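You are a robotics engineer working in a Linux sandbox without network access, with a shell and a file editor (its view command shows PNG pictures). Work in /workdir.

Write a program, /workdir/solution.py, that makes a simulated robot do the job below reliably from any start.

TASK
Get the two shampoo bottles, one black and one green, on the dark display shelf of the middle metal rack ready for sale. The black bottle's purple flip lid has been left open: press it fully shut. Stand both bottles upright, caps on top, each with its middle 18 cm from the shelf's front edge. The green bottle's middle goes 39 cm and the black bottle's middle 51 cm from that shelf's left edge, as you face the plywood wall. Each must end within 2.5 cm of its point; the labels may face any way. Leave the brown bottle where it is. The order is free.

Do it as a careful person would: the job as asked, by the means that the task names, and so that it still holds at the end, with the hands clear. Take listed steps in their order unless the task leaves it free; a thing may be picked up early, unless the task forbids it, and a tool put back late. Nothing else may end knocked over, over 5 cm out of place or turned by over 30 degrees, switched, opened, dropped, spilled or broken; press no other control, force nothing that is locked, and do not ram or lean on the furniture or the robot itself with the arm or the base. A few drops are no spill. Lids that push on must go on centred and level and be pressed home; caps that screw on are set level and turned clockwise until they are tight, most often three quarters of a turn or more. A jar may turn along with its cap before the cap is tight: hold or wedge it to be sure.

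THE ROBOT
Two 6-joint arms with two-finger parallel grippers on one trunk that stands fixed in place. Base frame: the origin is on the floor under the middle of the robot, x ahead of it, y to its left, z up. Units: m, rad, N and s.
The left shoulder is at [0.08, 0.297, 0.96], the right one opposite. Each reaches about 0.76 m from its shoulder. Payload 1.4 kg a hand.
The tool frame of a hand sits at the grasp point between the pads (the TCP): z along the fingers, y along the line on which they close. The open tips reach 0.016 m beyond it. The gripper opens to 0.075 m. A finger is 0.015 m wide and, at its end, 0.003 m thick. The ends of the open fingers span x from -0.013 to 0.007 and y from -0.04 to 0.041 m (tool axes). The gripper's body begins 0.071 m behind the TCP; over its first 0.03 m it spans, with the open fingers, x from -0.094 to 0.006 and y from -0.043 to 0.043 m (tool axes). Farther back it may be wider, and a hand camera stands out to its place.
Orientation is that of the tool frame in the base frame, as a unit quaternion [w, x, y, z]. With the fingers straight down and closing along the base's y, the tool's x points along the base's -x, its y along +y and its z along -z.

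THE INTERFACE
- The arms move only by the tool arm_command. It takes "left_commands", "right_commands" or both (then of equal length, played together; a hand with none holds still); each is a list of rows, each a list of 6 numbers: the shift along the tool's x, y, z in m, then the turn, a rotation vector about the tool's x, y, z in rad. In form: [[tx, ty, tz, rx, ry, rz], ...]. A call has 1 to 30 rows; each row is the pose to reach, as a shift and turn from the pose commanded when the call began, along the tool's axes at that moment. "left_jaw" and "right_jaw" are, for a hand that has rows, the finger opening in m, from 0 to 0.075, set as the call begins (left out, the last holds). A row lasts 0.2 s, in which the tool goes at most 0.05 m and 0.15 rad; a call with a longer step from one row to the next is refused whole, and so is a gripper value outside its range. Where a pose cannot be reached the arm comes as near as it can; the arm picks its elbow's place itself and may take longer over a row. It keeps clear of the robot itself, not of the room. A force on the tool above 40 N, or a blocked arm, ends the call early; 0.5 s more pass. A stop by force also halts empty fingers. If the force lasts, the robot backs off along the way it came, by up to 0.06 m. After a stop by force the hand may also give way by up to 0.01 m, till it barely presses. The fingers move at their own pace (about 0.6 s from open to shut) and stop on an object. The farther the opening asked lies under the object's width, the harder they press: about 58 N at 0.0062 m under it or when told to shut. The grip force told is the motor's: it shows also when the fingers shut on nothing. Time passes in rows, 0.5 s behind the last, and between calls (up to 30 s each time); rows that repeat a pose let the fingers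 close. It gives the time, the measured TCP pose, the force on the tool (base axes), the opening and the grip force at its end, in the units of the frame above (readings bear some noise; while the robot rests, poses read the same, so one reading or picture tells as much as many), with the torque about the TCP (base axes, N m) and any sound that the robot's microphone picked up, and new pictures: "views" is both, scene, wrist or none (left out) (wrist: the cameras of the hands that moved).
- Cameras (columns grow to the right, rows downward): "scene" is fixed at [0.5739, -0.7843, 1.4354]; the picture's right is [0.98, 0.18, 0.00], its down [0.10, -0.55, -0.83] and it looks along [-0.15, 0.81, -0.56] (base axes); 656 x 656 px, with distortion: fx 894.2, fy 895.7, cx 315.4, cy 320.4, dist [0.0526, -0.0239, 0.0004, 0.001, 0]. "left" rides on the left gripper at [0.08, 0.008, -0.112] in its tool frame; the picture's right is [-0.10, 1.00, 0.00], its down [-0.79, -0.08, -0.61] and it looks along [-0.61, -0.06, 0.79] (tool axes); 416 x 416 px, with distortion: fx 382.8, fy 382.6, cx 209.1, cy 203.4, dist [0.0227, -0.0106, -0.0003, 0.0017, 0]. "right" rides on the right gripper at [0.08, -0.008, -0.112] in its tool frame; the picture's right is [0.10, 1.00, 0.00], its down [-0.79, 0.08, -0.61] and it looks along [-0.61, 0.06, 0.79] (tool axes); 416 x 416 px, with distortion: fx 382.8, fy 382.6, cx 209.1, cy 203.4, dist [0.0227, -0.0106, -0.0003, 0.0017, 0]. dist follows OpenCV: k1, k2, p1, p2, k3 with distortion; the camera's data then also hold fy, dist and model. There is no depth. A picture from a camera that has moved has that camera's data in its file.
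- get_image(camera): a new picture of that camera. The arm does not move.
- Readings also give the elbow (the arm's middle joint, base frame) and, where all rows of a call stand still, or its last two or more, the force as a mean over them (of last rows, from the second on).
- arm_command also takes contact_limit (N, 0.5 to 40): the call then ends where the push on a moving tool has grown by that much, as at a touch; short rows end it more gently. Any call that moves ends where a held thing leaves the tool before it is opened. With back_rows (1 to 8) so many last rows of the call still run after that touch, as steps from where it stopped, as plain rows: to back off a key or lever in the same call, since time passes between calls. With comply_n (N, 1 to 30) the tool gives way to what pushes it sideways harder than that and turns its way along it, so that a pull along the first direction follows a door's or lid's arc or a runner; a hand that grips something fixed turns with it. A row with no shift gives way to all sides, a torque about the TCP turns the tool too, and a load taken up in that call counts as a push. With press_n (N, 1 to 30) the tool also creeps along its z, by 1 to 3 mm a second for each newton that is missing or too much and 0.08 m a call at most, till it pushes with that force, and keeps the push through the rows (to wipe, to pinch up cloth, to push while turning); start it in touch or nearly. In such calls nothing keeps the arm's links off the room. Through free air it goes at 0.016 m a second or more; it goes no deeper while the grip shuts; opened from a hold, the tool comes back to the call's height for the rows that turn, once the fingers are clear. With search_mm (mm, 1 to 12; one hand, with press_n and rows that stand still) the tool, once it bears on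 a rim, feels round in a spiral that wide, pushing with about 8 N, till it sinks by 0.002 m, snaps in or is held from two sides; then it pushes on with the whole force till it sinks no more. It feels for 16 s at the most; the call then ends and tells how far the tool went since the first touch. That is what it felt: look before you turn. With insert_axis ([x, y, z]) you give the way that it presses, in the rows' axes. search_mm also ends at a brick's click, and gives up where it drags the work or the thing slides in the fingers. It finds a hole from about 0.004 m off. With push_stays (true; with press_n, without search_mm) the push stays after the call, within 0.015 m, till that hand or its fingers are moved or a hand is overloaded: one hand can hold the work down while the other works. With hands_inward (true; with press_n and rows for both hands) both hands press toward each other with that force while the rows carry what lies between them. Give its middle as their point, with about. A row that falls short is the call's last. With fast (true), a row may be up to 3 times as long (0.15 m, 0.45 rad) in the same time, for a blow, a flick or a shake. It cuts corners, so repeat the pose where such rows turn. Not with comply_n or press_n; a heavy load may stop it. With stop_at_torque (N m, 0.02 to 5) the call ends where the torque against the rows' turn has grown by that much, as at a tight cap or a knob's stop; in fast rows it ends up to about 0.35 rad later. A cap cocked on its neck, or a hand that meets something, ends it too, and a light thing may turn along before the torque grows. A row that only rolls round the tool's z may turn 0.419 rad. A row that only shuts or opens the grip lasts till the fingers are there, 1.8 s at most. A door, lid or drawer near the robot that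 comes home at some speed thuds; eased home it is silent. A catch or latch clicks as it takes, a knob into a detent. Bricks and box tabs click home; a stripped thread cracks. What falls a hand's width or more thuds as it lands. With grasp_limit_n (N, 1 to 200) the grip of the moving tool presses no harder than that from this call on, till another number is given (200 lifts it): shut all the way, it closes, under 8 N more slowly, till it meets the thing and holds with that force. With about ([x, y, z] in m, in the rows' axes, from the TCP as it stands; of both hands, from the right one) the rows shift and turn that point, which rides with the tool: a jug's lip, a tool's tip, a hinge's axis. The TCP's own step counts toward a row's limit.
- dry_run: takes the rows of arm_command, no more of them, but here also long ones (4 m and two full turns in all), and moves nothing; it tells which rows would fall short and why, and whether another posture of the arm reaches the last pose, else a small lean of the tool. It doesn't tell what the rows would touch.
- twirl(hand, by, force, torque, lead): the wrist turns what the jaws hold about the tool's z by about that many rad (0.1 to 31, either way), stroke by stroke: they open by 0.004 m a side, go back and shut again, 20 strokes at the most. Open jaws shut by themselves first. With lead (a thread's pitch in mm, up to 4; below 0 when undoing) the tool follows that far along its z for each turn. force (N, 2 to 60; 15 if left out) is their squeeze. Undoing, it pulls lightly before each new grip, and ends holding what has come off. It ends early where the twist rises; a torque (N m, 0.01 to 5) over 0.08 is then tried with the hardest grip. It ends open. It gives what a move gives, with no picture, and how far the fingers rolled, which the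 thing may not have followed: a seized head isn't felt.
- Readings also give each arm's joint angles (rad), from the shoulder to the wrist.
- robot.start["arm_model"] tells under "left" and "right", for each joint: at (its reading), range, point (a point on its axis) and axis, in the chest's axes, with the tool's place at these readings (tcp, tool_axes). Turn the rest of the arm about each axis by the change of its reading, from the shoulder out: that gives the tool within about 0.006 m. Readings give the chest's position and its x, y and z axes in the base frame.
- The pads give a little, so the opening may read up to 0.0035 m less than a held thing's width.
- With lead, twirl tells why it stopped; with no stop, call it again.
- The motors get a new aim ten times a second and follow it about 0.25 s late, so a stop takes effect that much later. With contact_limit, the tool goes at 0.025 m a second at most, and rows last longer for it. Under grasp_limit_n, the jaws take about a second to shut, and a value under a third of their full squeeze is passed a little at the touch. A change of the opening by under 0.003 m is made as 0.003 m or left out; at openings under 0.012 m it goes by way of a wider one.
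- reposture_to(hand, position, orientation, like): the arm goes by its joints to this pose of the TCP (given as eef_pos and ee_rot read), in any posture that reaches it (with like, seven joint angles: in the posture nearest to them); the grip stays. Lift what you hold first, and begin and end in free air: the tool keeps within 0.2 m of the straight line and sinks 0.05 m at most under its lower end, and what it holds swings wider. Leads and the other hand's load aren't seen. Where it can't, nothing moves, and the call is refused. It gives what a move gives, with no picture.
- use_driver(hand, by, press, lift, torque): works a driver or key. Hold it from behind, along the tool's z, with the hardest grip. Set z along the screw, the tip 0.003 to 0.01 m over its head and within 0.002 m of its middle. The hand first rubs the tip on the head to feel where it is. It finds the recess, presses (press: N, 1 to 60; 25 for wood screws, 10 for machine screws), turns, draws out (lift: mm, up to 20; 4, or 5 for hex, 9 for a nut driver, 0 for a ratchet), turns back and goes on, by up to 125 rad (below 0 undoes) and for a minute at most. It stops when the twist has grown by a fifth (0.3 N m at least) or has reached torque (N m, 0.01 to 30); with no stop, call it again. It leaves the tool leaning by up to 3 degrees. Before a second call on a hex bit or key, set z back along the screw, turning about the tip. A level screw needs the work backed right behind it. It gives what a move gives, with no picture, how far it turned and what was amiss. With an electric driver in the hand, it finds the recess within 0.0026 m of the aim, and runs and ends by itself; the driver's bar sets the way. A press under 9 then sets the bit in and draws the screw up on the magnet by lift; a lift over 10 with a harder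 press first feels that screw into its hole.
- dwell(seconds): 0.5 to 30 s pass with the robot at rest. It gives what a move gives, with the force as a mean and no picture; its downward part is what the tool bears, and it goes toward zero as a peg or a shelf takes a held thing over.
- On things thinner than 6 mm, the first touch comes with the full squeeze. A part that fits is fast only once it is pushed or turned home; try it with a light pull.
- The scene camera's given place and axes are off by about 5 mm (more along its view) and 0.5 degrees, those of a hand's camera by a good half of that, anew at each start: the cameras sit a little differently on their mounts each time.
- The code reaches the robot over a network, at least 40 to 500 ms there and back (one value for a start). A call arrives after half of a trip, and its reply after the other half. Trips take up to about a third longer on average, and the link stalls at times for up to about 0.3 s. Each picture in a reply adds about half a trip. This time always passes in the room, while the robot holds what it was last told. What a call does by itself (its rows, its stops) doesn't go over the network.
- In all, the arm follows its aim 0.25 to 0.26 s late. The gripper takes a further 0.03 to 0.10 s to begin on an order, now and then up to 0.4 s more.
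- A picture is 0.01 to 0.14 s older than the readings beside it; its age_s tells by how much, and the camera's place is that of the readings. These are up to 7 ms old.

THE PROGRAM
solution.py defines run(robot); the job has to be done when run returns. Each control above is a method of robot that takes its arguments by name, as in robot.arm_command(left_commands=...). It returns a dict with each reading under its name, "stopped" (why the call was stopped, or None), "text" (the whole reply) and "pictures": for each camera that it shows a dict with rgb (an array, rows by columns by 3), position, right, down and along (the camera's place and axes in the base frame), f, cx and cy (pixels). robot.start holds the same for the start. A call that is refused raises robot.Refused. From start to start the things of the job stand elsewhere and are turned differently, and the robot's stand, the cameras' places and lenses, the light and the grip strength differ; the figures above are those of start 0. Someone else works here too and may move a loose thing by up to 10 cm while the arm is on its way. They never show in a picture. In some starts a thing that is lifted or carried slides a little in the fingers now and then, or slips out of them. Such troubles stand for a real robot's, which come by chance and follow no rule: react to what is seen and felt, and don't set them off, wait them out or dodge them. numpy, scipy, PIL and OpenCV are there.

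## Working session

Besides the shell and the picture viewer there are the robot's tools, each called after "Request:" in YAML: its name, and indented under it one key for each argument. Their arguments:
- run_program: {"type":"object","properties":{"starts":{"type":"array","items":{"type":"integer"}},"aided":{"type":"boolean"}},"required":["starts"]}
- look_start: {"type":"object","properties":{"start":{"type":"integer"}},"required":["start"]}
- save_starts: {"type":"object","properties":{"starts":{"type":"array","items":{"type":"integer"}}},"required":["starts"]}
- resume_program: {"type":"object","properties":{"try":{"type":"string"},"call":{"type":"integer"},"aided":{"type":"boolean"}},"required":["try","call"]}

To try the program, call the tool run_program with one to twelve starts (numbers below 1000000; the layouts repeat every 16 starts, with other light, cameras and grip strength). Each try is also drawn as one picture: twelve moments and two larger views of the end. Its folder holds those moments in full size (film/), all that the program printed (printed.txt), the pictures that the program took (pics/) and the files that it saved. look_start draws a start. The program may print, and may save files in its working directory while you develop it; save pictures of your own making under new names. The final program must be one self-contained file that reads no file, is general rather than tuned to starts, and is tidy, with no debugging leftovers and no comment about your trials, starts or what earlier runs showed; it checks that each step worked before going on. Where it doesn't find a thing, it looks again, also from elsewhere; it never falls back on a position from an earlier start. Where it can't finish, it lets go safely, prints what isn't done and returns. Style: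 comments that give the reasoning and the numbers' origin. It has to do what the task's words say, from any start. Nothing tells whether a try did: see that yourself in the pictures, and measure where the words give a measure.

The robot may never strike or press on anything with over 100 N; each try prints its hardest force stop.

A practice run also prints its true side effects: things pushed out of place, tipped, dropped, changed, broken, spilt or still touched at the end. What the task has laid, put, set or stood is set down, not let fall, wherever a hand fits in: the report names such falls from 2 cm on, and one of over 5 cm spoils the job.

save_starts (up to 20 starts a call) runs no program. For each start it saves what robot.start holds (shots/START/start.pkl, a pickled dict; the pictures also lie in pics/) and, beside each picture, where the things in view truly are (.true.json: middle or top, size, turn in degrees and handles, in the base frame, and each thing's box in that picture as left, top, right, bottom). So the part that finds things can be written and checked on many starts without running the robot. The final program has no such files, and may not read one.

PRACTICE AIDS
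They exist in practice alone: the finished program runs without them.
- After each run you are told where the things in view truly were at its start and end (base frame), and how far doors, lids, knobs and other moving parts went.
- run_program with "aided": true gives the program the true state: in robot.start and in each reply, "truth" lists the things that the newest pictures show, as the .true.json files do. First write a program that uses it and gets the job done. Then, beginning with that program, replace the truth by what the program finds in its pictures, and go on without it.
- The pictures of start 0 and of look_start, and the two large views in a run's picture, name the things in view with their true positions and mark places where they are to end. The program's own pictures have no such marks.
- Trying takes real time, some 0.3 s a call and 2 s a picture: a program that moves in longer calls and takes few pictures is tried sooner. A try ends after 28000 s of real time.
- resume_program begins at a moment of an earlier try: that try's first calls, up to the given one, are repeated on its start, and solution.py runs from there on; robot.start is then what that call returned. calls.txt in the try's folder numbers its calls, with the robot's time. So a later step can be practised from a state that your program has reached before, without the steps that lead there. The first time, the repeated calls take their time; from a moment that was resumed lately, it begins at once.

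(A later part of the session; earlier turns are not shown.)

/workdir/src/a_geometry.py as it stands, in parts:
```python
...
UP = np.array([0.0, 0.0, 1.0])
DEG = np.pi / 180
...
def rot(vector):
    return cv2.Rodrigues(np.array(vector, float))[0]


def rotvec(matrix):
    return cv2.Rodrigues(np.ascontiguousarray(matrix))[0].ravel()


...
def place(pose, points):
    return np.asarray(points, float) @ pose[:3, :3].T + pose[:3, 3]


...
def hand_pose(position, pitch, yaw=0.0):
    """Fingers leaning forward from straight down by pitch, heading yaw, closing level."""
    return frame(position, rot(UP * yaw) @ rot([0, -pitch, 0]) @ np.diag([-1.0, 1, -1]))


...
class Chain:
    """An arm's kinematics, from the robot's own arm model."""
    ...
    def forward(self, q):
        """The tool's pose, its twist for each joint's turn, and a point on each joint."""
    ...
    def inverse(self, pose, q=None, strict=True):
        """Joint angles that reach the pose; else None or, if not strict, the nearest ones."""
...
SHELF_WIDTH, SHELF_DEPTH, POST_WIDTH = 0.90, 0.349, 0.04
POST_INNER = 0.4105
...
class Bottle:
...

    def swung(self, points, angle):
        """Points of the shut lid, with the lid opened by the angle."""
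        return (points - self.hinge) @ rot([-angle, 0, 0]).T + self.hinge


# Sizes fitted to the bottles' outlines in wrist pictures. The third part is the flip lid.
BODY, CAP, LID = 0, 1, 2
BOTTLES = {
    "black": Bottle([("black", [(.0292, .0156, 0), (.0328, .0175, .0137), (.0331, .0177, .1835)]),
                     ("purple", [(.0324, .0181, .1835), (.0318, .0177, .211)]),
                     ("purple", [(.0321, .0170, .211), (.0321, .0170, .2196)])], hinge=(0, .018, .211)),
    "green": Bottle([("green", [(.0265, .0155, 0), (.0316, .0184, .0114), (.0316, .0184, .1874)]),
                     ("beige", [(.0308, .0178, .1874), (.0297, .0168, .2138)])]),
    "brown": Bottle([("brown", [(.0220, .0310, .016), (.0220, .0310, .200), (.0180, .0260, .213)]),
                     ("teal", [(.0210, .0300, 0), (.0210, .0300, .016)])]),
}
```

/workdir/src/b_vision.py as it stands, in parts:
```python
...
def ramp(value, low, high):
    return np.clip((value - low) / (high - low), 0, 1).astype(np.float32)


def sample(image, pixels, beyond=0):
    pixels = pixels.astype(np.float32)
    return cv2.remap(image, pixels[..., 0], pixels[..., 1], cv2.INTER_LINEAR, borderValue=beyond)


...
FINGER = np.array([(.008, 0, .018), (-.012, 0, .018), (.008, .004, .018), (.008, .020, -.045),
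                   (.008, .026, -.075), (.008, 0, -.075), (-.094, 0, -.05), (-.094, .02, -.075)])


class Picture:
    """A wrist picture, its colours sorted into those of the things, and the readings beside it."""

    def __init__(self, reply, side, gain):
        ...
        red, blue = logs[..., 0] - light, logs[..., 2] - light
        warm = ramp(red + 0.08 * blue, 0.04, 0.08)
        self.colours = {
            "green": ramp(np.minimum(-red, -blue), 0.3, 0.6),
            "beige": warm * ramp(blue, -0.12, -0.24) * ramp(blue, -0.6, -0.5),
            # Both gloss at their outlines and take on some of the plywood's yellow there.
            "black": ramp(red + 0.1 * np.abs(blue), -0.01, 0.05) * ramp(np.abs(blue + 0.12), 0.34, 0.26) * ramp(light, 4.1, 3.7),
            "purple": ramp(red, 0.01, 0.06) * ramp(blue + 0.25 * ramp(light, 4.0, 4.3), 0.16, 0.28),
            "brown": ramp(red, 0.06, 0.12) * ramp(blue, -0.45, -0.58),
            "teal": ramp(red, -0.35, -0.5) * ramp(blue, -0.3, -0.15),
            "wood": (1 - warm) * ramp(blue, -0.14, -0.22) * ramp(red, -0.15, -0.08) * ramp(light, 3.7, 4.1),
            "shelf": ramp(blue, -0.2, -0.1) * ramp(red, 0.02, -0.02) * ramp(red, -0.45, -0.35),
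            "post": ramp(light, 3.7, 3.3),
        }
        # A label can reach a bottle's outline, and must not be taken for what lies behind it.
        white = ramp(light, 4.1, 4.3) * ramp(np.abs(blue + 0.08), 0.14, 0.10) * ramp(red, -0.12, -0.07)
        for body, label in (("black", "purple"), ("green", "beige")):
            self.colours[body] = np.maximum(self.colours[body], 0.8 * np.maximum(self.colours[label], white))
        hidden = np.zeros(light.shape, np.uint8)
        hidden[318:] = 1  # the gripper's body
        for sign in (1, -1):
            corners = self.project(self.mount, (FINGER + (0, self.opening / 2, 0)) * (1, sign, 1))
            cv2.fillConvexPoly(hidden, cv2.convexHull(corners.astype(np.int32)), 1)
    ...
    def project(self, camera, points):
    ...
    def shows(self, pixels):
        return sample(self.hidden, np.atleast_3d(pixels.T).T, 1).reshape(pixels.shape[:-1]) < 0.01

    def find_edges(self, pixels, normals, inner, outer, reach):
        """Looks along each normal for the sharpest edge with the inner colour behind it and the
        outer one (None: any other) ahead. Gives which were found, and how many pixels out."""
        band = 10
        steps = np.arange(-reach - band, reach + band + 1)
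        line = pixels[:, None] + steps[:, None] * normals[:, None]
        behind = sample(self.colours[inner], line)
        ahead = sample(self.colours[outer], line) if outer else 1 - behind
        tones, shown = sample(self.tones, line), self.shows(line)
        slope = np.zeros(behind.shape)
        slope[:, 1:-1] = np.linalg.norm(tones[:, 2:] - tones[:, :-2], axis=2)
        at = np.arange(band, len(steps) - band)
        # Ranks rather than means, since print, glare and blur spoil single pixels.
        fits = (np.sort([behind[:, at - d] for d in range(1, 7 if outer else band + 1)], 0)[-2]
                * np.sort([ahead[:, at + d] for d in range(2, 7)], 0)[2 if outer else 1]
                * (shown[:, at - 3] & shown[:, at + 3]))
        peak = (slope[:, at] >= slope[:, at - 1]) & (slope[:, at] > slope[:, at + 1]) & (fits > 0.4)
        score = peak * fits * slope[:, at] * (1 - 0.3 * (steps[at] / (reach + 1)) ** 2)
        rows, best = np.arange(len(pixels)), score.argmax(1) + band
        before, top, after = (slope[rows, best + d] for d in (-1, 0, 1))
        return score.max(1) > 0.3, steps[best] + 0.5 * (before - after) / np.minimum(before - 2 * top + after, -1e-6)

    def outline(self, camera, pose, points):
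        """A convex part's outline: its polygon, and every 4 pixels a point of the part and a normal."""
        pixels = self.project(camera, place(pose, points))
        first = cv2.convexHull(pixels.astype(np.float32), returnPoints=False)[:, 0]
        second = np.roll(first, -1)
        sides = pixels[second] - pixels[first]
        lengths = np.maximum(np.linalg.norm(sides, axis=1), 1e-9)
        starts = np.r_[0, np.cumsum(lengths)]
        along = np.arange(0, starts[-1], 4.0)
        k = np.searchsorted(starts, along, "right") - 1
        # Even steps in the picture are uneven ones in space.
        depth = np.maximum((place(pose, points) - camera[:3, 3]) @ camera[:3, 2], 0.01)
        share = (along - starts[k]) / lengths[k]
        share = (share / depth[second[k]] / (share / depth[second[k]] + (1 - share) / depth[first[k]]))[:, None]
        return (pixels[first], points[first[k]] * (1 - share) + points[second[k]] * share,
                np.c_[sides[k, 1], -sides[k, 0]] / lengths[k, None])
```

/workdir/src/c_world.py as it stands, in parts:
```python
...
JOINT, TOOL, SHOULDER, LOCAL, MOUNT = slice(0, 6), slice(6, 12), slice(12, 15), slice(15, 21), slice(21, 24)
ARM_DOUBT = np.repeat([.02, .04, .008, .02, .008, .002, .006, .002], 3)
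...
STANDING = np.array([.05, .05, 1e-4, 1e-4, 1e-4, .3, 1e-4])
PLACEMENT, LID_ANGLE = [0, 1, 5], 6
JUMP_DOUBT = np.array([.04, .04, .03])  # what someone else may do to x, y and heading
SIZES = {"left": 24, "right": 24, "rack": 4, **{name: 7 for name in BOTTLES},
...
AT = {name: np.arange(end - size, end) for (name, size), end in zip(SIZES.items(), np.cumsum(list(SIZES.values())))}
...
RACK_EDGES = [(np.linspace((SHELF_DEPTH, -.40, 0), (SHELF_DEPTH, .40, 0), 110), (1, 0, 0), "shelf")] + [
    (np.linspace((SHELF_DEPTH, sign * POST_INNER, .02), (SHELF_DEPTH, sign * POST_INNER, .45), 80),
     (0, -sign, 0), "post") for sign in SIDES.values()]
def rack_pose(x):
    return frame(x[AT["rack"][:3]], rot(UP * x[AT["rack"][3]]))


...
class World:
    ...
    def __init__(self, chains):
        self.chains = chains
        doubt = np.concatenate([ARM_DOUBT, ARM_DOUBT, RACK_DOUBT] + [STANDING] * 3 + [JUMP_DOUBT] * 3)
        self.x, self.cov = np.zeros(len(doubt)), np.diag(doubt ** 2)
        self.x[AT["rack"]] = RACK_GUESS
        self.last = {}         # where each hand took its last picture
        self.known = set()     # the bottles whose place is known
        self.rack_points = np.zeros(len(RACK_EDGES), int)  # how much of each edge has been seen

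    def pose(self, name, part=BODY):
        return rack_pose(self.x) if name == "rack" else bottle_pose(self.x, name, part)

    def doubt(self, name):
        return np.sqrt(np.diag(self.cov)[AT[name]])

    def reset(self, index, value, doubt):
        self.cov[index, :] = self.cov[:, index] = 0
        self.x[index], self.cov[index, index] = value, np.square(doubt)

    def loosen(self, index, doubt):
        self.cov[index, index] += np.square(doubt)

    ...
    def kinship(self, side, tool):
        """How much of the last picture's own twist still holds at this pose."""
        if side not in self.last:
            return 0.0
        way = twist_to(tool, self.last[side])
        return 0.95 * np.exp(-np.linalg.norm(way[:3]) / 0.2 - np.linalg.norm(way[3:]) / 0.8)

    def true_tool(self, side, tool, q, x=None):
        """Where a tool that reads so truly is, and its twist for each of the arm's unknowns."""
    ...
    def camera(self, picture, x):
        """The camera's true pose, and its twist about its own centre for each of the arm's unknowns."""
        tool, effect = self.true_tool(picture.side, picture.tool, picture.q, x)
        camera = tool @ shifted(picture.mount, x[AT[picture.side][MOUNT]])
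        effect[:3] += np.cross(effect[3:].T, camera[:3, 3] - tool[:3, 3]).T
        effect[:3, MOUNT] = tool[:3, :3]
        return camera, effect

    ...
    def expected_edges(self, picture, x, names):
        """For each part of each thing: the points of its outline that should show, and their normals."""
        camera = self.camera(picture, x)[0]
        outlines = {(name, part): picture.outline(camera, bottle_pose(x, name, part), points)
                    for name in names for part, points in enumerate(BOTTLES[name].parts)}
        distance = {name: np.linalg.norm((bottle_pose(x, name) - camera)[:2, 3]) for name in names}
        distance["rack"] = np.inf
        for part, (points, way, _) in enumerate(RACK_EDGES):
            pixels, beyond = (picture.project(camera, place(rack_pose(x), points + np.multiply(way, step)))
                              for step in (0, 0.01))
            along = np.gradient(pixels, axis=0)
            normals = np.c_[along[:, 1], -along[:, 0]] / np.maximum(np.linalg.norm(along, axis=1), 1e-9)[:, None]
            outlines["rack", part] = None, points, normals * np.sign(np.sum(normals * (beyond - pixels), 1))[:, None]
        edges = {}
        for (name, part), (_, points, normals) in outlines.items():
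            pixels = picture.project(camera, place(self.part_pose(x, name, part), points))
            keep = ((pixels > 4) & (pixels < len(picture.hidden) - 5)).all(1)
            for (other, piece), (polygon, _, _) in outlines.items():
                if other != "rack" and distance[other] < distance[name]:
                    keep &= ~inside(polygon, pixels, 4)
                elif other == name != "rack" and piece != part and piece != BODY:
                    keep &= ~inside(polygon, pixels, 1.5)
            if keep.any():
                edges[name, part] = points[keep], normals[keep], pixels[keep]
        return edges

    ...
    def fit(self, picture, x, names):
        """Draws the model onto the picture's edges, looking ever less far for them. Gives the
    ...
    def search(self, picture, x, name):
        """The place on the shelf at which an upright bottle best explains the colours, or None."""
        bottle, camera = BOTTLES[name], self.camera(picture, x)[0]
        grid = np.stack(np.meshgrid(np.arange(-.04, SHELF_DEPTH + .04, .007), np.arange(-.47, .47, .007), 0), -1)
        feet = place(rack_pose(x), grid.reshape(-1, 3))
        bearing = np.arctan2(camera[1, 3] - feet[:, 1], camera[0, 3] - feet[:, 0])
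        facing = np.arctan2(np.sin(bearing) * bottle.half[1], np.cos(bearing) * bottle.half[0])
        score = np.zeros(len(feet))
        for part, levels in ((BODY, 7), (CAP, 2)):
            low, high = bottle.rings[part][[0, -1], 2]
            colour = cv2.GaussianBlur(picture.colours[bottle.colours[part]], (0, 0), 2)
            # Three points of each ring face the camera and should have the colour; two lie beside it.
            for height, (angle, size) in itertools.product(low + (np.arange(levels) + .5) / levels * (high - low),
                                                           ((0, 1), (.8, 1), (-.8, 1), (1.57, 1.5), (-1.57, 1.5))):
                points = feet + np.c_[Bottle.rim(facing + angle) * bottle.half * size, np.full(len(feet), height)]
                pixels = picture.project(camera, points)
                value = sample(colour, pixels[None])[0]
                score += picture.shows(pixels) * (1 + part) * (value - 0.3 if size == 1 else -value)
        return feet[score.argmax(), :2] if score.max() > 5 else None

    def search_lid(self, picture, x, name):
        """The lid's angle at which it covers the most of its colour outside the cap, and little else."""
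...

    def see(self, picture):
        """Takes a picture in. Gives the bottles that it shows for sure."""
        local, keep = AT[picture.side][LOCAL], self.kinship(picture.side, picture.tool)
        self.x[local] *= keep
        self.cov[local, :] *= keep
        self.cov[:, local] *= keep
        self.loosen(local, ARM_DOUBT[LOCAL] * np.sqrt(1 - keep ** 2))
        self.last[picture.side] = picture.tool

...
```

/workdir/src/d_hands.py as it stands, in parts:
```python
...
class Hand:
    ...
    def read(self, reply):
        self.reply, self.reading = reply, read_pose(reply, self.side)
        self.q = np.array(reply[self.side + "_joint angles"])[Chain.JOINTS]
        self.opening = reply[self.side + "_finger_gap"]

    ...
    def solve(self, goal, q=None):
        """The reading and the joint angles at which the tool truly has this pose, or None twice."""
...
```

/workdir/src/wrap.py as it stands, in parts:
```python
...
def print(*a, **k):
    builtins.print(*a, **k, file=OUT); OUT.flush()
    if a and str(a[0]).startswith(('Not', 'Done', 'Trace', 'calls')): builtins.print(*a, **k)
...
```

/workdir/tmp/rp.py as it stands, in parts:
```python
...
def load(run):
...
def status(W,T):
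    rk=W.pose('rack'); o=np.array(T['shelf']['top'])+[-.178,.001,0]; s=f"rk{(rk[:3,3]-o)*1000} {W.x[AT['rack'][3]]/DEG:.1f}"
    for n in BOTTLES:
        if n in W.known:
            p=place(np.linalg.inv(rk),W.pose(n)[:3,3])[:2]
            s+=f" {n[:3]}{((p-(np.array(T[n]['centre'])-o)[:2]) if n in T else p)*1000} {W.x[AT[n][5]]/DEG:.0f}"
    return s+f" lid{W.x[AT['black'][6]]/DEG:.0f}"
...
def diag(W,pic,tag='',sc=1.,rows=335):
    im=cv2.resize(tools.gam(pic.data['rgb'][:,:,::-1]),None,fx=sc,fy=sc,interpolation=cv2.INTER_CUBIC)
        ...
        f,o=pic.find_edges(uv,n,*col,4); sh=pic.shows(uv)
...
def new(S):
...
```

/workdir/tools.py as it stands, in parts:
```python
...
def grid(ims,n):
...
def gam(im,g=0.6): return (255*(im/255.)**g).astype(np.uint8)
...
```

```bash
cd /workdir && cp -r src tmp/src_ctx2 && python3 - <<'E'
import re
p='src/b_vision.py'; s=open(p).read()
s=s.replace('''(.008, .026, -.075), (.008, 0, -.075), (-.094, 0, -.05), (-.094, .02, -.075)])
''','''(.008, .026, -.075), (.008, 0, -.075), (-.094, 0, -.05), (-.094, .02, -.075)])
# The two edges that outline it in its own hand's pictures, fitted to those pictures.
FINGER_EDGES = {-1: [(-.006, 0, .014), (-.012, 0, .007), (-.021, .0002, -.003), (-.030, .001, -.012), (-.042, .0022, -.022)],
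                1: [(.006, .0033, .014), (.006, .0062, -.002), (.006, .0076, -.010), (.006, .0108, -.018), (.006, .0142, -.026)]}
''')
s=s.replace('''        # A label can reach''','''        self.colours["finger"] = 1 - self.colours["wood"]
        # A label can reach''')
s=s.replace('''sample(self.tones, line), self.shows(line)
''','''sample(self.tones, line), self.shows(line) | (inner == "finger")
''')
s=s.replace('''    def outline(self, camera, pose, points):''','''    def normals(self, camera, points, way):
        """The normals of a line in the picture, on the side to which the way in space leads."""
        pixels = self.project(camera, points)
        along = np.gradient(pixels, axis=0)
        normals = np.c_[along[:, 1], -along[:, 0]] / np.maximum(np.linalg.norm(along, axis=1), 1e-9)[:, None]
        return normals * np.sign(np.sum(normals * (self.project(camera, points + 0.001 * way) - pixels), 1))[:, None]

    def mount_shift(self, doubt):
        """How far the camera sits off its given place, from the fingers' outlines against the plywood."""
        points, normals = [], []
        for sign, (way, corners) in itertools.product((1, -1), FINGER_EDGES.items()):
            line = np.vstack([np.linspace(*ends, 7, endpoint=False) for ends in zip(corners, corners[1:])])
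            points.append((line + (0, self.opening / 2, 0)) * (1, sign, 1))
            normals.append(self.normals(self.mount, points[-1], np.array([0, sign * way, 0])))
        points, normals, shift = np.vstack(points), np.vstack(normals), np.zeros(3)
        for reach in (14, 14, 8, 8, 4, 3, 3):
            pixels = self.project(self.mount, points - shift)
            found, out = self.find_edges(pixels, normals, "finger", "wood", reach)
            rows = np.array([np.sum((self.project(self.mount, points - shift - 1e-4 * axis) - pixels) * normals, 1)
                             for axis in np.eye(3)]) / 1e-4
            weight = found / (1 + (3 * out / reach) ** 2) / 4
            information = rows * weight @ rows.T + np.diag(doubt ** -2)
            shift = shift + np.linalg.solve(information, rows * weight @ out - shift / doubt ** 2)
        return shift, np.sqrt(np.diag(np.linalg.inv(information)))

    def outline(self, camera, pose, points):''')
open(p,'w').write(s)

p='src/a_geometry.py'; s=open(p).read()
s=s[:s.index('''
    def swung(self''')]+s[s.index('''

# Sizes fitted'''):]
open(p,'w').write(s)

p='src/c_world.py'; s=open(p).read()
s=s.replace('''        for part, (points, way, _) in enumerate(RACK_EDGES):
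            pixels, beyond = (picture.project(camera, place(rack_pose(x), points + np.multiply(way, step)))
                              for step in (0, 0.01))
            along = np.gradient(pixels, axis=0)
            normals = np.c_[along[:, 1], -along[:, 0]] / np.maximum(np.linalg.norm(along, axis=1), 1e-9)[:, None]
            outlines["rack", part] = None, points, normals * np.sign(np.sum(normals * (beyond - pixels), 1))[:, None]
''','''        for part, (points, way, _) in enumerate(RACK_EDGES[:len(self.rack_points)]):
            outlines["rack", part] = None, points, picture.normals(camera, place(rack_pose(x), points), np.array(way))
''')
s=s.replace('''        self.known = set()     # the bottles whose place is known
        self.rack_points = np.zeros(len(RACK_EDGES), int)  # how much of each edge has been seen
''','''        self.found = set()     # the bottles that have been seen at all
        self.known = set()     # those that no picture has missed since
        self.rack_points = [0]  # how much of each edge has been seen; the posts join in later
        self.held = None       # the side, the bottle, and its pose in the tool frame
''')
s=s[:s.index('    def see(self, picture):')]+'''    def search_posts(self, pictures):
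        """Slides the rack along the wall till the plywood just fills the space between its rear
        posts. Only then are the posts' edges fitted, since the front posts' look the same."""
        along = np.arange(-.8, .8, .005)
        wall = place(self.pose("rack"), np.stack(np.broadcast_arrays(SHELF_DEPTH, along, np.arange(.03, .3, .02)[:, None]), -1))
        wood, count = 0, 2
        for picture in pictures:
            pixels = picture.project(self.camera(picture, self.x)[0], wall)
            wood += np.sum(picture.shows(pixels) * sample(picture.colours["wood"] - picture.colours["post"], pixels), 0)
            count += np.sum(picture.shows(pixels), 0)
        away = np.abs(along - along[:, None])
        score = (2.0 * (away < POST_INNER) - (away < POST_INNER + POST_WIDTH)) @ (wood / count)
        self.reset(AT["rack"][[1]], self.x[AT["rack"][1]] + along[score.argmax()], 0.015)
        self.rack_points = [self.rack_points[0], 0, 0]

    def search_heading(self, picture, start, name, names):
        """Fits a bottle that was found anew from all round, and keeps the best heading in start."""
        turn, scores = AT[name + " jump"][[2]], {}
        for degrees in range(-180, 180, 30) if self.x[AT[name][LID_ANGLE]] > 0.2 else range(-90, 90, 30):
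            self.reset(turn, degrees * DEG, 0.12)
            start[turn] = degrees * DEG
            scores[degrees] = self.tally(self.fit(picture, start, names)[2], name)
        # Seen from afar many headings fit about as well; another one has to be clearly better.
        best = max(scores, key=lambda degrees: scores[degrees][0] - 0.5 * scores[degrees][1] - 12 * (degrees != 0))
        self.reset(turn, best * DEG, 0.12)
        start[turn] = best * DEG

    @staticmethod
    def tally(support, name):
        return sum((count for (thing, _), count in support.items() if thing == name), np.zeros(2))

    def attach(self, picture):
        """Puts the held bottle where its hand is. It may have slid or swung between the pads."""
        side, name, grip = self.held
        tool, effect = self.true_tool(side, picture.tool, picture.q, self.x)
        self.stand(name, tool @ grip, 0)
        own, lever = AT[name][:6], (tool @ grip - tool)[:3, 3]
        # The bottle's twist about its foot for a twist about the TCP.
        about = np.eye(6) + np.kron([[0, 1], [0, 0]], np.cross(np.eye(3), lever).T)
        self.cov[own, :] = about @ effect @ self.cov[AT[side], :]
        self.cov[:, own] = self.cov[:, AT[side]] @ (about @ effect).T
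        slack = about @ np.kron(np.eye(2), tool[:3, :3]) * GRIP_DOUBT
        self.cov[np.ix_(own, own)] += slack @ slack.T
        self.reset(AT[name + " jump"], 0, 1e-4)

    def stand(self, name, pose, doubt):
        lean = np.cross(UP, pose[:3, 2])
        heading = rotvec(rot(-lean) @ pose[:3, :3])[2]
        self.reset(AT[name][:6], [*(pose[:3, 3] - UP * self.x[AT["rack"][2]]), *lean[:2], heading], doubt)

    def see(self, picture):
        """Takes a picture in. Gives the bottles that it shows for sure."""
        local, keep = AT[picture.side][LOCAL], self.kinship(picture.side, picture.tool)
        self.x[local] *= keep
        self.cov[local, :] *= keep
        self.cov[:, local] *= keep
        self.loosen(local, ARM_DOUBT[LOCAL] * np.sqrt(1 - keep ** 2))
        self.last[picture.side] = picture.tool
        held = self.held and self.held[1]
        if held and self.held[0] == picture.side:
            self.attach(picture)

        def sure(name, least=25):
            fitting, shown = self.tally(support, name)
            return fitting >= max(least, 0.55 * shown)

        # First each bottle is followed from where it stood; one that isn't there is searched for.
        names = set(self.known)
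        x, cov, support = self.fit(picture, self.x, names)
        missed = {name for name in names if self.tally(support, name)[1] >= max(70, 3 * self.tally(support, name)[0])}
        start, fresh = x.copy(), set()
        for name in BOTTLES:
            own, jump = AT[name], AT[name + " jump"]
            if name != held and (not sure(name) or np.linalg.norm(x[jump[:2]]) > 0.015):
                start[own], start[jump] = self.x[own], 0
                spot = self.search(picture, x, name)
                if spot is not None:
                    if name not in self.found:
                        self.reset(own[PLACEMENT], [*spot, 0], STANDING[PLACEMENT] / 10)
                        start[own] = self.x[own]
                    start[jump[:2]] = spot - start[own[:2]]
                    fresh.add(name)
        names |= fresh
        for name in fresh:
            if name not in self.known or np.linalg.norm(start[AT[name + " jump"][:2]]) > 0.015:
                self.search_heading(picture, start, name, names)
        unsure_lid = "black" in names and self.doubt("black")[LID_ANGLE] > 0.4
        if unsure_lid:
            start[AT["black"][LID_ANGLE]] = self.search_lid(picture, start, "black")
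        if fresh or unsure_lid:
            x, cov, support = self.fit(picture, start, names)
        seen = {name for name in names if sure(name, 40 if name in fresh else 25)}
        if any(self.tally(support, name)[0] for name in names - seen):
            start = x.copy()
            for name in names - seen:
                start[AT[name]], start[AT[name + " jump"]] = self.x[AT[name]], self.x[AT[name + " jump"]]
            x, cov, support = self.fit(picture, start, seen)
        self.x, self.cov, self.support = x, (cov + cov.T) / 2, support

        # A jump too small to be told from none is taken as none, which ties the pictures together.
        self.jumps = {}
        for name in sorted(BOTTLES, key=self.jump_size):
            jump, own = AT[name + " jump"], AT[name][PLACEMENT]
            self.jumps[name] = self.jump_size(name)
            if name not in seen or (name in self.known and self.jump_size(name) < 16):
                gain = self.cov[:, jump] @ np.linalg.inv(self.cov[np.ix_(jump, jump)])
                self.x, self.cov = self.x - gain @ self.x[jump], self.cov - gain @ self.cov[jump]
            else:
                self.x[own] += self.x[jump]
                self.cov[own] += self.cov[jump]
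                self.cov[:, own] += self.cov[:, jump]
            self.reset(jump, 0, JUMP_DOUBT)
        self.found |= seen
        self.known = (self.known - missed) | seen
        self.rack_points = [count + support.get(("rack", part), [0])[0] for part, count in enumerate(self.rack_points)]
        if held in seen and self.held[0] == picture.side:
            tool = self.true_tool(picture.side, picture.tool, picture.q, self.x)[0]
            self.held = picture.side, held, np.linalg.inv(tool) @ self.pose(held)
        return seen

    def jump_size(self, name):
        """The square of a bottle's jump in standard deviations."""
        jump = AT[name + " jump"]
        return self.x[jump] @ np.linalg.solve(self.cov[np.ix_(jump, jump)], self.x[jump])
'''
s=s.replace('''JUMP_DOUBT = ''','''GRIP_DOUBT = np.array([.005, .0005, .005, .005, .04, .005])  # in the tool frame
JUMP_DOUBT = ''')
open(p,'w').write(s)
E
cat > tmp/v1.py <<'E'
import sys; sys.path.insert(0,'/workdir/tmp')
from rp import *
for st in (16,17,18,20,21,22,24,25,26,28,30,31):
    S,pics,T=load(f'011_start{st}'); W=new(S); ims=[]; t=time.time(); ms=[]
    for p in pics[2:4]:
        m,d=p.mount_shift(ARM_DOUBT[MOUNT]); W.reset(AT[p.side][MOUNT],m,d); ms+=[m*1000,d*1000]
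    for p in pics[2:]: W.see(p)
    W.search_posts(pics[2:]); a=status(W,T)[:24]
    for p in pics[:4]: W.see(p)
    print(st,a,'|',status(W,T),np.array(W.rack_points),round(time.time()-t,1))
    if st<19: print('   ',*ms)
E
python3 tmp/v1.py
```

```text
16 rk[-0.3 -4.7 -1.5] -0.3  | rk[-3.2 -5.  -0.4] -0.1 bla[-0.4  0.6] 0 gre[0.7 1.5] -1 bro[203.9 414. ] 2 lid79 [467  45  73] 3.3
    [4.1 0.2 0.2] [0.2 0.1 0.5] [-1.   3.2  2.2] [0.2 0.1 0.5]
17 rk[7.9 1.2 1. ] -0.7 bla | rk[ 5.8 -1.9  0.4] -0.8 bla[-3.9  2.3] -0 gre[-3.4 -3.6] -0 bro[201.8 250.4] 3 lid80 [431  69  87] 2.6
    [-2.3 -3.   2.9] [0.2 0.1 0.5] [-0.5 -0.4  0. ] [0.2 0.1 0.6]
18 rk[ 4.2 -0.3  1.5] 0.7 b | rk[-4.7  3.5  1.1] 0.0 bla[-2.8 -3.8] 0 gre[-1.8 -1.7] -1 bro[-0.4 -2.4] 2 lid78 [390  74  31] 4.1
    [ 0.7  1.2 -3. ] [0.2 0.1 0.5] [-1.3 -0.   0.4] [0.2 0.1 0.5]
20 rk[20.9 -2.1  3.3] 1.1 b | rk[10.9  3.5  3.7] 0.7 bla[ 0.9 -0.9] 2 gre[ 2.  -0.2] 1 bro[ 1.5 -0.2] -2 lid79 [419  73  75] 2.7
21 rk[ 2.1 -9.7  0.8] -0.2  | rk[-4.4 -6.9  0.3] -0.3 bla[-3.  -0.9] -0 gre[-2.6 -1.3] 1 bro[-1.1 -1.6] -2 lid77 [353 113  32] 2.9
22 rk[12.3  1.2  0.2] 0.1 b | rk[13.   1.9 -1.1] 0.4 bla[ 1.6 -1. ] 1 gre[0.2 0.9] 1 bro[202.9 343.6] 2 lid78 [439  26  51] 3.8
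24 rk[-1.5 -7.  -0.4] -0.5  | rk[-0.2 -5.6  0.7] -0.1 bla[2.2 1.8] -1 gre[2.2 1.4] -1 lid80 [458  43  46] 4.5
25 rk[ 2.3 -4.1 -3.2] 0.0 b | rk[ 0.2 -1.8 -2. ] -0.4 bla[5.9 0.2] 1 gre[ 3.2 -0.8] -2 bro[204.8 218.1] 1 lid79 [464  70  64] 2.6
26 rk[ 4.9 -6.3 11.3] 0.3 b | rk[ 5.1 -9.8  9.1] 0.5 bla[0.3 6.1] -0 gre[1.4 6.4] -0 bro[-5.   2.5] 44 lid81 [398 101  15] 3.0
28 rk[ 7.7 -8.7 -1.3] 0.1 b | rk[ 6.1 -5.2 -0.2] -0.0 bla[-1.1 -0.7] -0 gre[-1.   0.2] 0 bro[0.5 0.5] 2 lid78 [433  66  47] 3.3
30 rk[ -3.7 -13.9  -0.1] -0 | rk[-10.  -11.2   0.4] -0.6 bla[-0.1  0.7] -0 gre[1.6 2. ] -1 lid79 [396  39  82] 5.6
31 rk[16.  -0.1  0.6] -0.1  | rk[ 8.5 -0.8  0.1] -0.2 bla[ 3.5 -2.3] 1 gre[-1.8 -2.4] 0 bro[203.2 226.9] 1 lid80 [394 123  26] 3.3
```

```bash
cd /workdir && cat > tmp/v2.py <<'E'
import sys; sys.path.insert(0,'/workdir/tmp')
from rp import *
ims=[]
for st in (21,26,20):
    S,pics,T=load(f'011_start{st}'); W=new(S)
    if st==21: print(T['brown'],T['black'],T['green'])
    for p in pics[2:]: 
        W.see(p)
        if 'brown' in W.known and W.tally(W.support,'brown')[1]>50:
            c=p.project(W.camera(p,W.x)[0],place(W.pose('brown'),[0,0,.11]))
            a=diag(W,p,'',3.,416); b=cv2.resize(tools.gam(p.data['rgb'][:,:,::-1]),None,fx=3,fy=3,interpolation=cv2.INTER_CUBIC)
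            for im in (a,b): ims.append(cv2.getRectSubPix(im,(190,480),(float(c[0]*3),float(c[1]*3))))
cv2.imwrite('tmp/w.png',tools.grid(ims[:12],6))
E
python3 tmp/v2.py
```

```text
{'name': 'conditioner bottle', 'centre': [0.653, 0.125, 0.706], 'size': [0.062, 0.044, 0.213], 'yaw': -86.0, 'tilt': 0, 'foot_top_z': [0.6, 0.813]} {'name': 'shampoo bottle', 'centre': [0.495, -0.027, 0.705], 'size': [0.067, 0.038, 0.211], 'yaw': 0.0, 'tilt': 0, 'foot_top_z': [0.6, 0.811]} {'name': 'shampoo bottle', 'centre': [0.492, 0.032, 0.703], 'size': [0.063, 0.036, 0.206], 'yaw': 0.0, 'tilt': 0, 'foot_top_z': [0.6, 0.806]}
```

View /workdir/tmp/w.png

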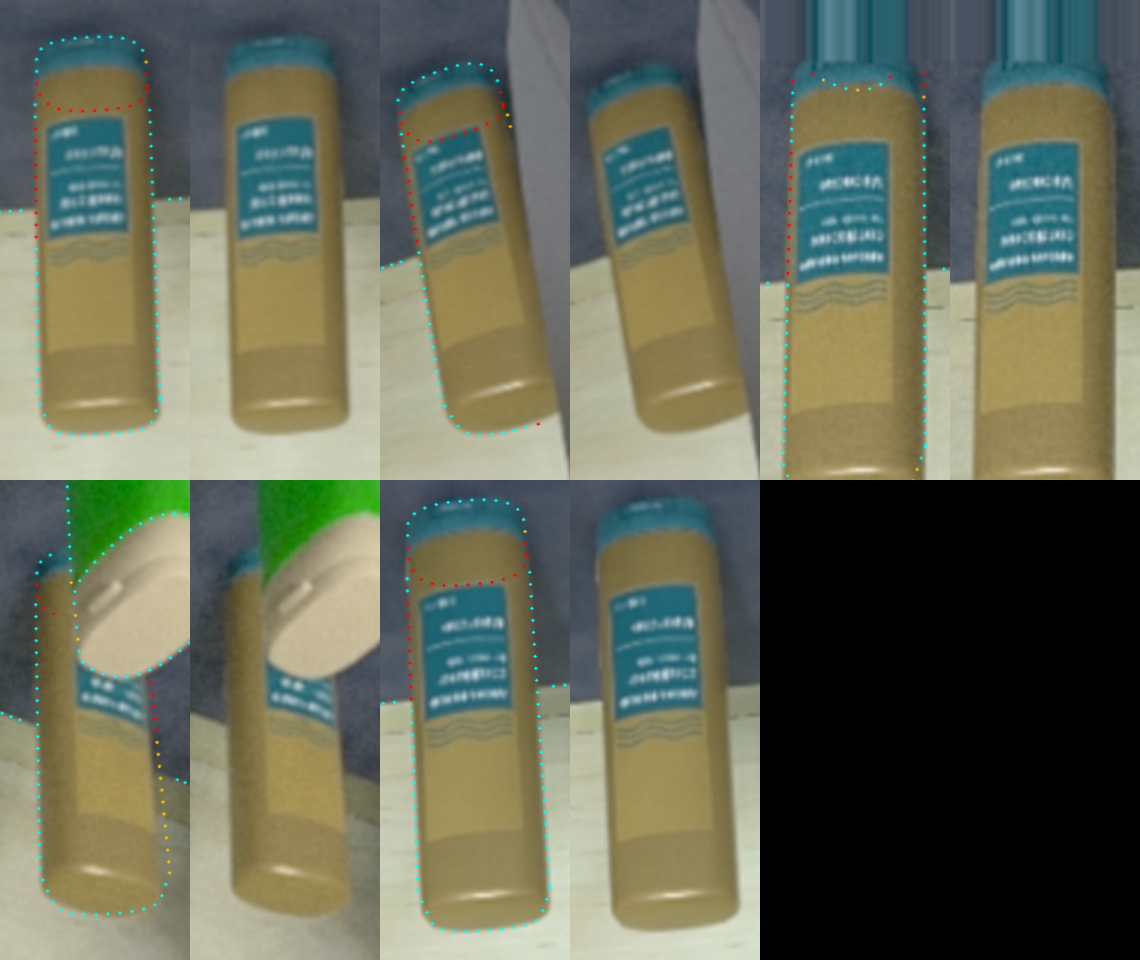

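```bash
cd /workdir && python3 - <<'E'
p='src/a_geometry.py'; s=open(p).read()
s=s.replace('''[("brown", [(.0220, .0310, .016), (.0220, .0310, .200), (.0180, .0260, .213)]),
                     ("teal", [(.0210, .0300, 0), (.0210, .0300, .016)])]),''','''[("brown", [(.0205, .0290, 0), (.0218, .0308, .02), (.0218, .0308, .206), (.0190, .0280, .213)])]),''')
open(p,'w').write(s)
p='src/b_vision.py'; s=open(p).read()
s=s.replace('''            "brown": ramp(red, 0.06, 0.12) * ramp(blue, -0.45, -0.58),
            "teal": ramp(red, -0.35, -0.5) * ramp(blue, -0.3, -0.15),
''','''            "brown": np.maximum(ramp(red, 0.06, 0.12) * ramp(blue, -0.45, -0.58),
                                ramp(red, -0.35, -0.5) * ramp(blue, -0.3, -0.15)),  # with its teal cap
''')
open(p,'w').write(s)
p='src/c_world.py'; s=open(p).read()
s=s.replace('''        for part, levels in ((BODY, 7), (CAP, 2)):
''','''        for part, levels in enumerate((7, 2)[:len(bottle.parts)]):
''')
open(p,'w').write(s)
E
python3 tmp/v1.py | grep -v '^  ' | cut -c1-170
cat > tmp/k1.py <<'E'
import sys; sys.path.insert(0,'/workdir/tmp')
from rp import *
np.set_printoptions(precision=2)
S,pics,T=load('011_start21'); C=Chain(S,'left'); print(C.range.T)
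for p,pi,ya in [((.22,.3,1.0),20,0),((.22,.3,1.0),20,-30),((.24,.28,.98),20,-25),((.24,.2,.98),38,0),((.22,.34,1.0),20,-30),((.45,.1,.768),50,0),((.45,-.1,.768),50,0),((.378,-.036,.768),50,0),((.63,.06,.78),50,-20),((.63,-.04,.78),50,-30),((.63,-.16,.78),55,-40),((.546,.116,.768),45,0),((.546,-.05,.768),50,0),((.52,.0,.768),40,0)]:
    q=C.inverse(hand_pose(p,pi*DEG,ya*DEG))
    print(p,pi,ya,q, None if q is None else C.forward(q)[2][[2,3,4]].ravel())
t=time.time()
for i in range(100): C.inverse(hand_pose((.45,.1,.768),.8,0))
print((time.time()-t)/100)
E
python3 tmp/k1.py
```

```text
16 rk[ 0.7 -5.5 -1.4] -0.3  | rk[-2.8 -4.6 -0.4] -0.1 bla[-1. -0.] 0 gre[0.1 1.2] -1 bro[202.1 413.5] 2 lid79 [470  45  73] 2.8
17 rk[8.4 0.9 0.9] -0.7 bla | rk[ 6.  -1.5  0.1] -0.8 bla[-4.1  2.3] -0 gre[-3.5 -4.2] -0 bro[200.8 250.1] 2 lid80 [430  69  87] 2.5
18 rk[7.  4.5 1.7] 0.5 bla[ | rk[-2.7  4.8  0.7] -0.1 bla[-3.4 -4.7] 0 gre[-2.6 -2.3] -1 bro[-1.8 -2.7] 2 lid78 [391  74  32] 3.7
20 rk[23.2 -1.1  3.4] 1.0 b | rk[12.4  4.3  3.9] 0.6 bla[ 0.4 -1.3] 2 gre[ 1.9 -0.8] 1 bro[ 0.4 -0.5] 1 lid79 [421  73  75] 2.3
21 rk[ 5.5 -4.9  0.8] -0.3  | rk[-1.5 -5.3  0.5] -0.4 bla[-4.1 -1.7] -1 gre[-3.8 -2.1] 1 bro[-2.8 -1.9] -3 lid77 [355 113  33] 2.6
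22 rk[12.   1.7  0.3] 0.2 b | rk[12.5  1.8 -1.3] 0.1 bla[ 1.  -0.6] 1 gre[0.4 0.3] 0 bro[201.9 342.7] 0 lid78 [439  26  51] 3.5
24 rk[13.6 -4.  -1. ] -0.9  | rk[12.5 -2.8  0.1] -0.6 bla[-3.6 -2.6] -1 gre[-3.6 -1.7] -1 bro[-3.5 -1.8] 2 lid79 [459  42  47] 3.5
25 rk[ 4.   1.3 -2.9] -0.1  | rk[ 0.9  0.1 -2. ] -0.4 bla[ 6.  -0.4] 1 gre[ 3.  -1.4] -3 bro[203.5 217.7] 2 lid79 [464  70  64] 2.5
26 rk[19.8 -2.   0.3] -0.4  | rk[11.3 -0.7  0.4] -0.3 bla[-3.2 -4.6] -1 gre[-3.9 -4.8] -0 bro[-3.9 -3.1] 0 lid80 [411 110  16] 3.0
28 rk[ 9.3 -9.1 -1.3] 0.1 b | rk[ 7.2 -4.8 -0.1] -0.1 bla[-1.5 -1.2] -0 gre[-1.4 -0.1] 0 bro[-0.8  0.2] 1 lid78 [432  66  47] 2.9
30 rk[  3.4 -13.3   0.2] -1 | rk[-5.6 -8.8  0.8] -1.0 bla[-1.6 -1.9] -0 gre[-0.2  0.9] -1 bro[202.1 331.1] 3 lid78 [397  39  81] 3.7
31 rk[18.5  0.3  0.6] -0.2  | rk[10.5  0.2  0.1] -0.2 bla[ 2.5 -2.7] 1 gre[-2.8 -3. ] 1 bro[202.  226.6] 0 lid79 [398 124  26] 2.6
[[-2.58 -1.54  0.03 -1.54  0.03 -2.06]
 [ 3.02  2.06  3.05  1.54  3.11  2.06]]
(0.22, 0.3, 1.0) 20 0 [-0.   -0.58  2.15  1.22  1.57  0.  ] [-0.07  0.3   1.18  0.18  0.3   1.24  0.24  0.3   1.18]
(0.22, 0.3, 1.0) 20 -30 [-0.05 -0.56  2.14  1.27  1.38 -0.55] [-0.06  0.29  1.18  0.18  0.31  1.24  0.24  0.31  1.18]
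(0.24, 0.28, 0.98) 20 -25 [ 0.08 -0.5   2.2   1.12  1.45 -0.34] [-0.05  0.31  1.19  0.2   0.29  1.22  0.26  0.28  1.16]
(0.24, 0.2, 0.98) 38 0 [ 0.73 -0.64  2.33  0.92  1.99  0.61] [-0.04  0.39  1.17  0.14  0.22  1.2   0.2   0.18  1.16]
(0.22, 0.34, 1.0) 20 -30 [-0.31 -0.51  2.11  1.3   1.31 -0.81] [-0.04  0.27  1.19  0.19  0.34  1.24  0.24  0.36  1.18]
(0.45, 0.1, 0.768) 50 0 [ 0.6   0.61  2.23 -0.47  2.02  0.42] [0.2  0.2  1.18 0.31 0.13 0.96 0.37 0.08 0.94]
(0.45, -0.1, 0.768) 50 0 [0.94 0.99 1.4  0.15 2.24 0.72] [ 0.2   0.11  1.11  0.33 -0.07  0.97  0.37 -0.13  0.93]
(0.378, -0.036, 0.768) 50 0 [ 0.99  0.72  1.94 -0.09  2.27  0.78] [ 0.17  0.14  1.16  0.26 -0.    0.97  0.3  -0.06  0.93]
(0.63, 0.06, 0.78) 50 -20 [ 0.41  1.03  1.32 -0.07  1.62  0.04] [0.29 0.2  1.1  0.48 0.12 0.97 0.56 0.08 0.95]
(0.63, -0.04, 0.78) 50 -30 [0.54 1.23 0.9  0.14 1.58 0.01] [ 0.29  0.16  1.05  0.5   0.04  0.97  0.57 -0.    0.95]
(0.63, -0.16, 0.78) 55 -40 None None
(0.546, 0.116, 0.768) 45 0 [ 0.43  0.79  1.78 -0.17  1.87  0.31] [0.25 0.21 1.15 0.41 0.14 0.97 0.49 0.1  0.94]
(0.546, -0.05, 0.768) 50 0 [0.73 1.07 1.24 0.1  2.11 0.53] [ 0.25  0.13  1.09  0.41 -0.02  0.96  0.47 -0.07  0.93]
(0.52, 0.0, 0.768) 40 0 [0.66 0.94 1.42 0.2  1.98 0.54] [ 0.24  0.16  1.12  0.41  0.03  0.99  0.47 -0.02  0.95]
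0.0007632493972778321
```

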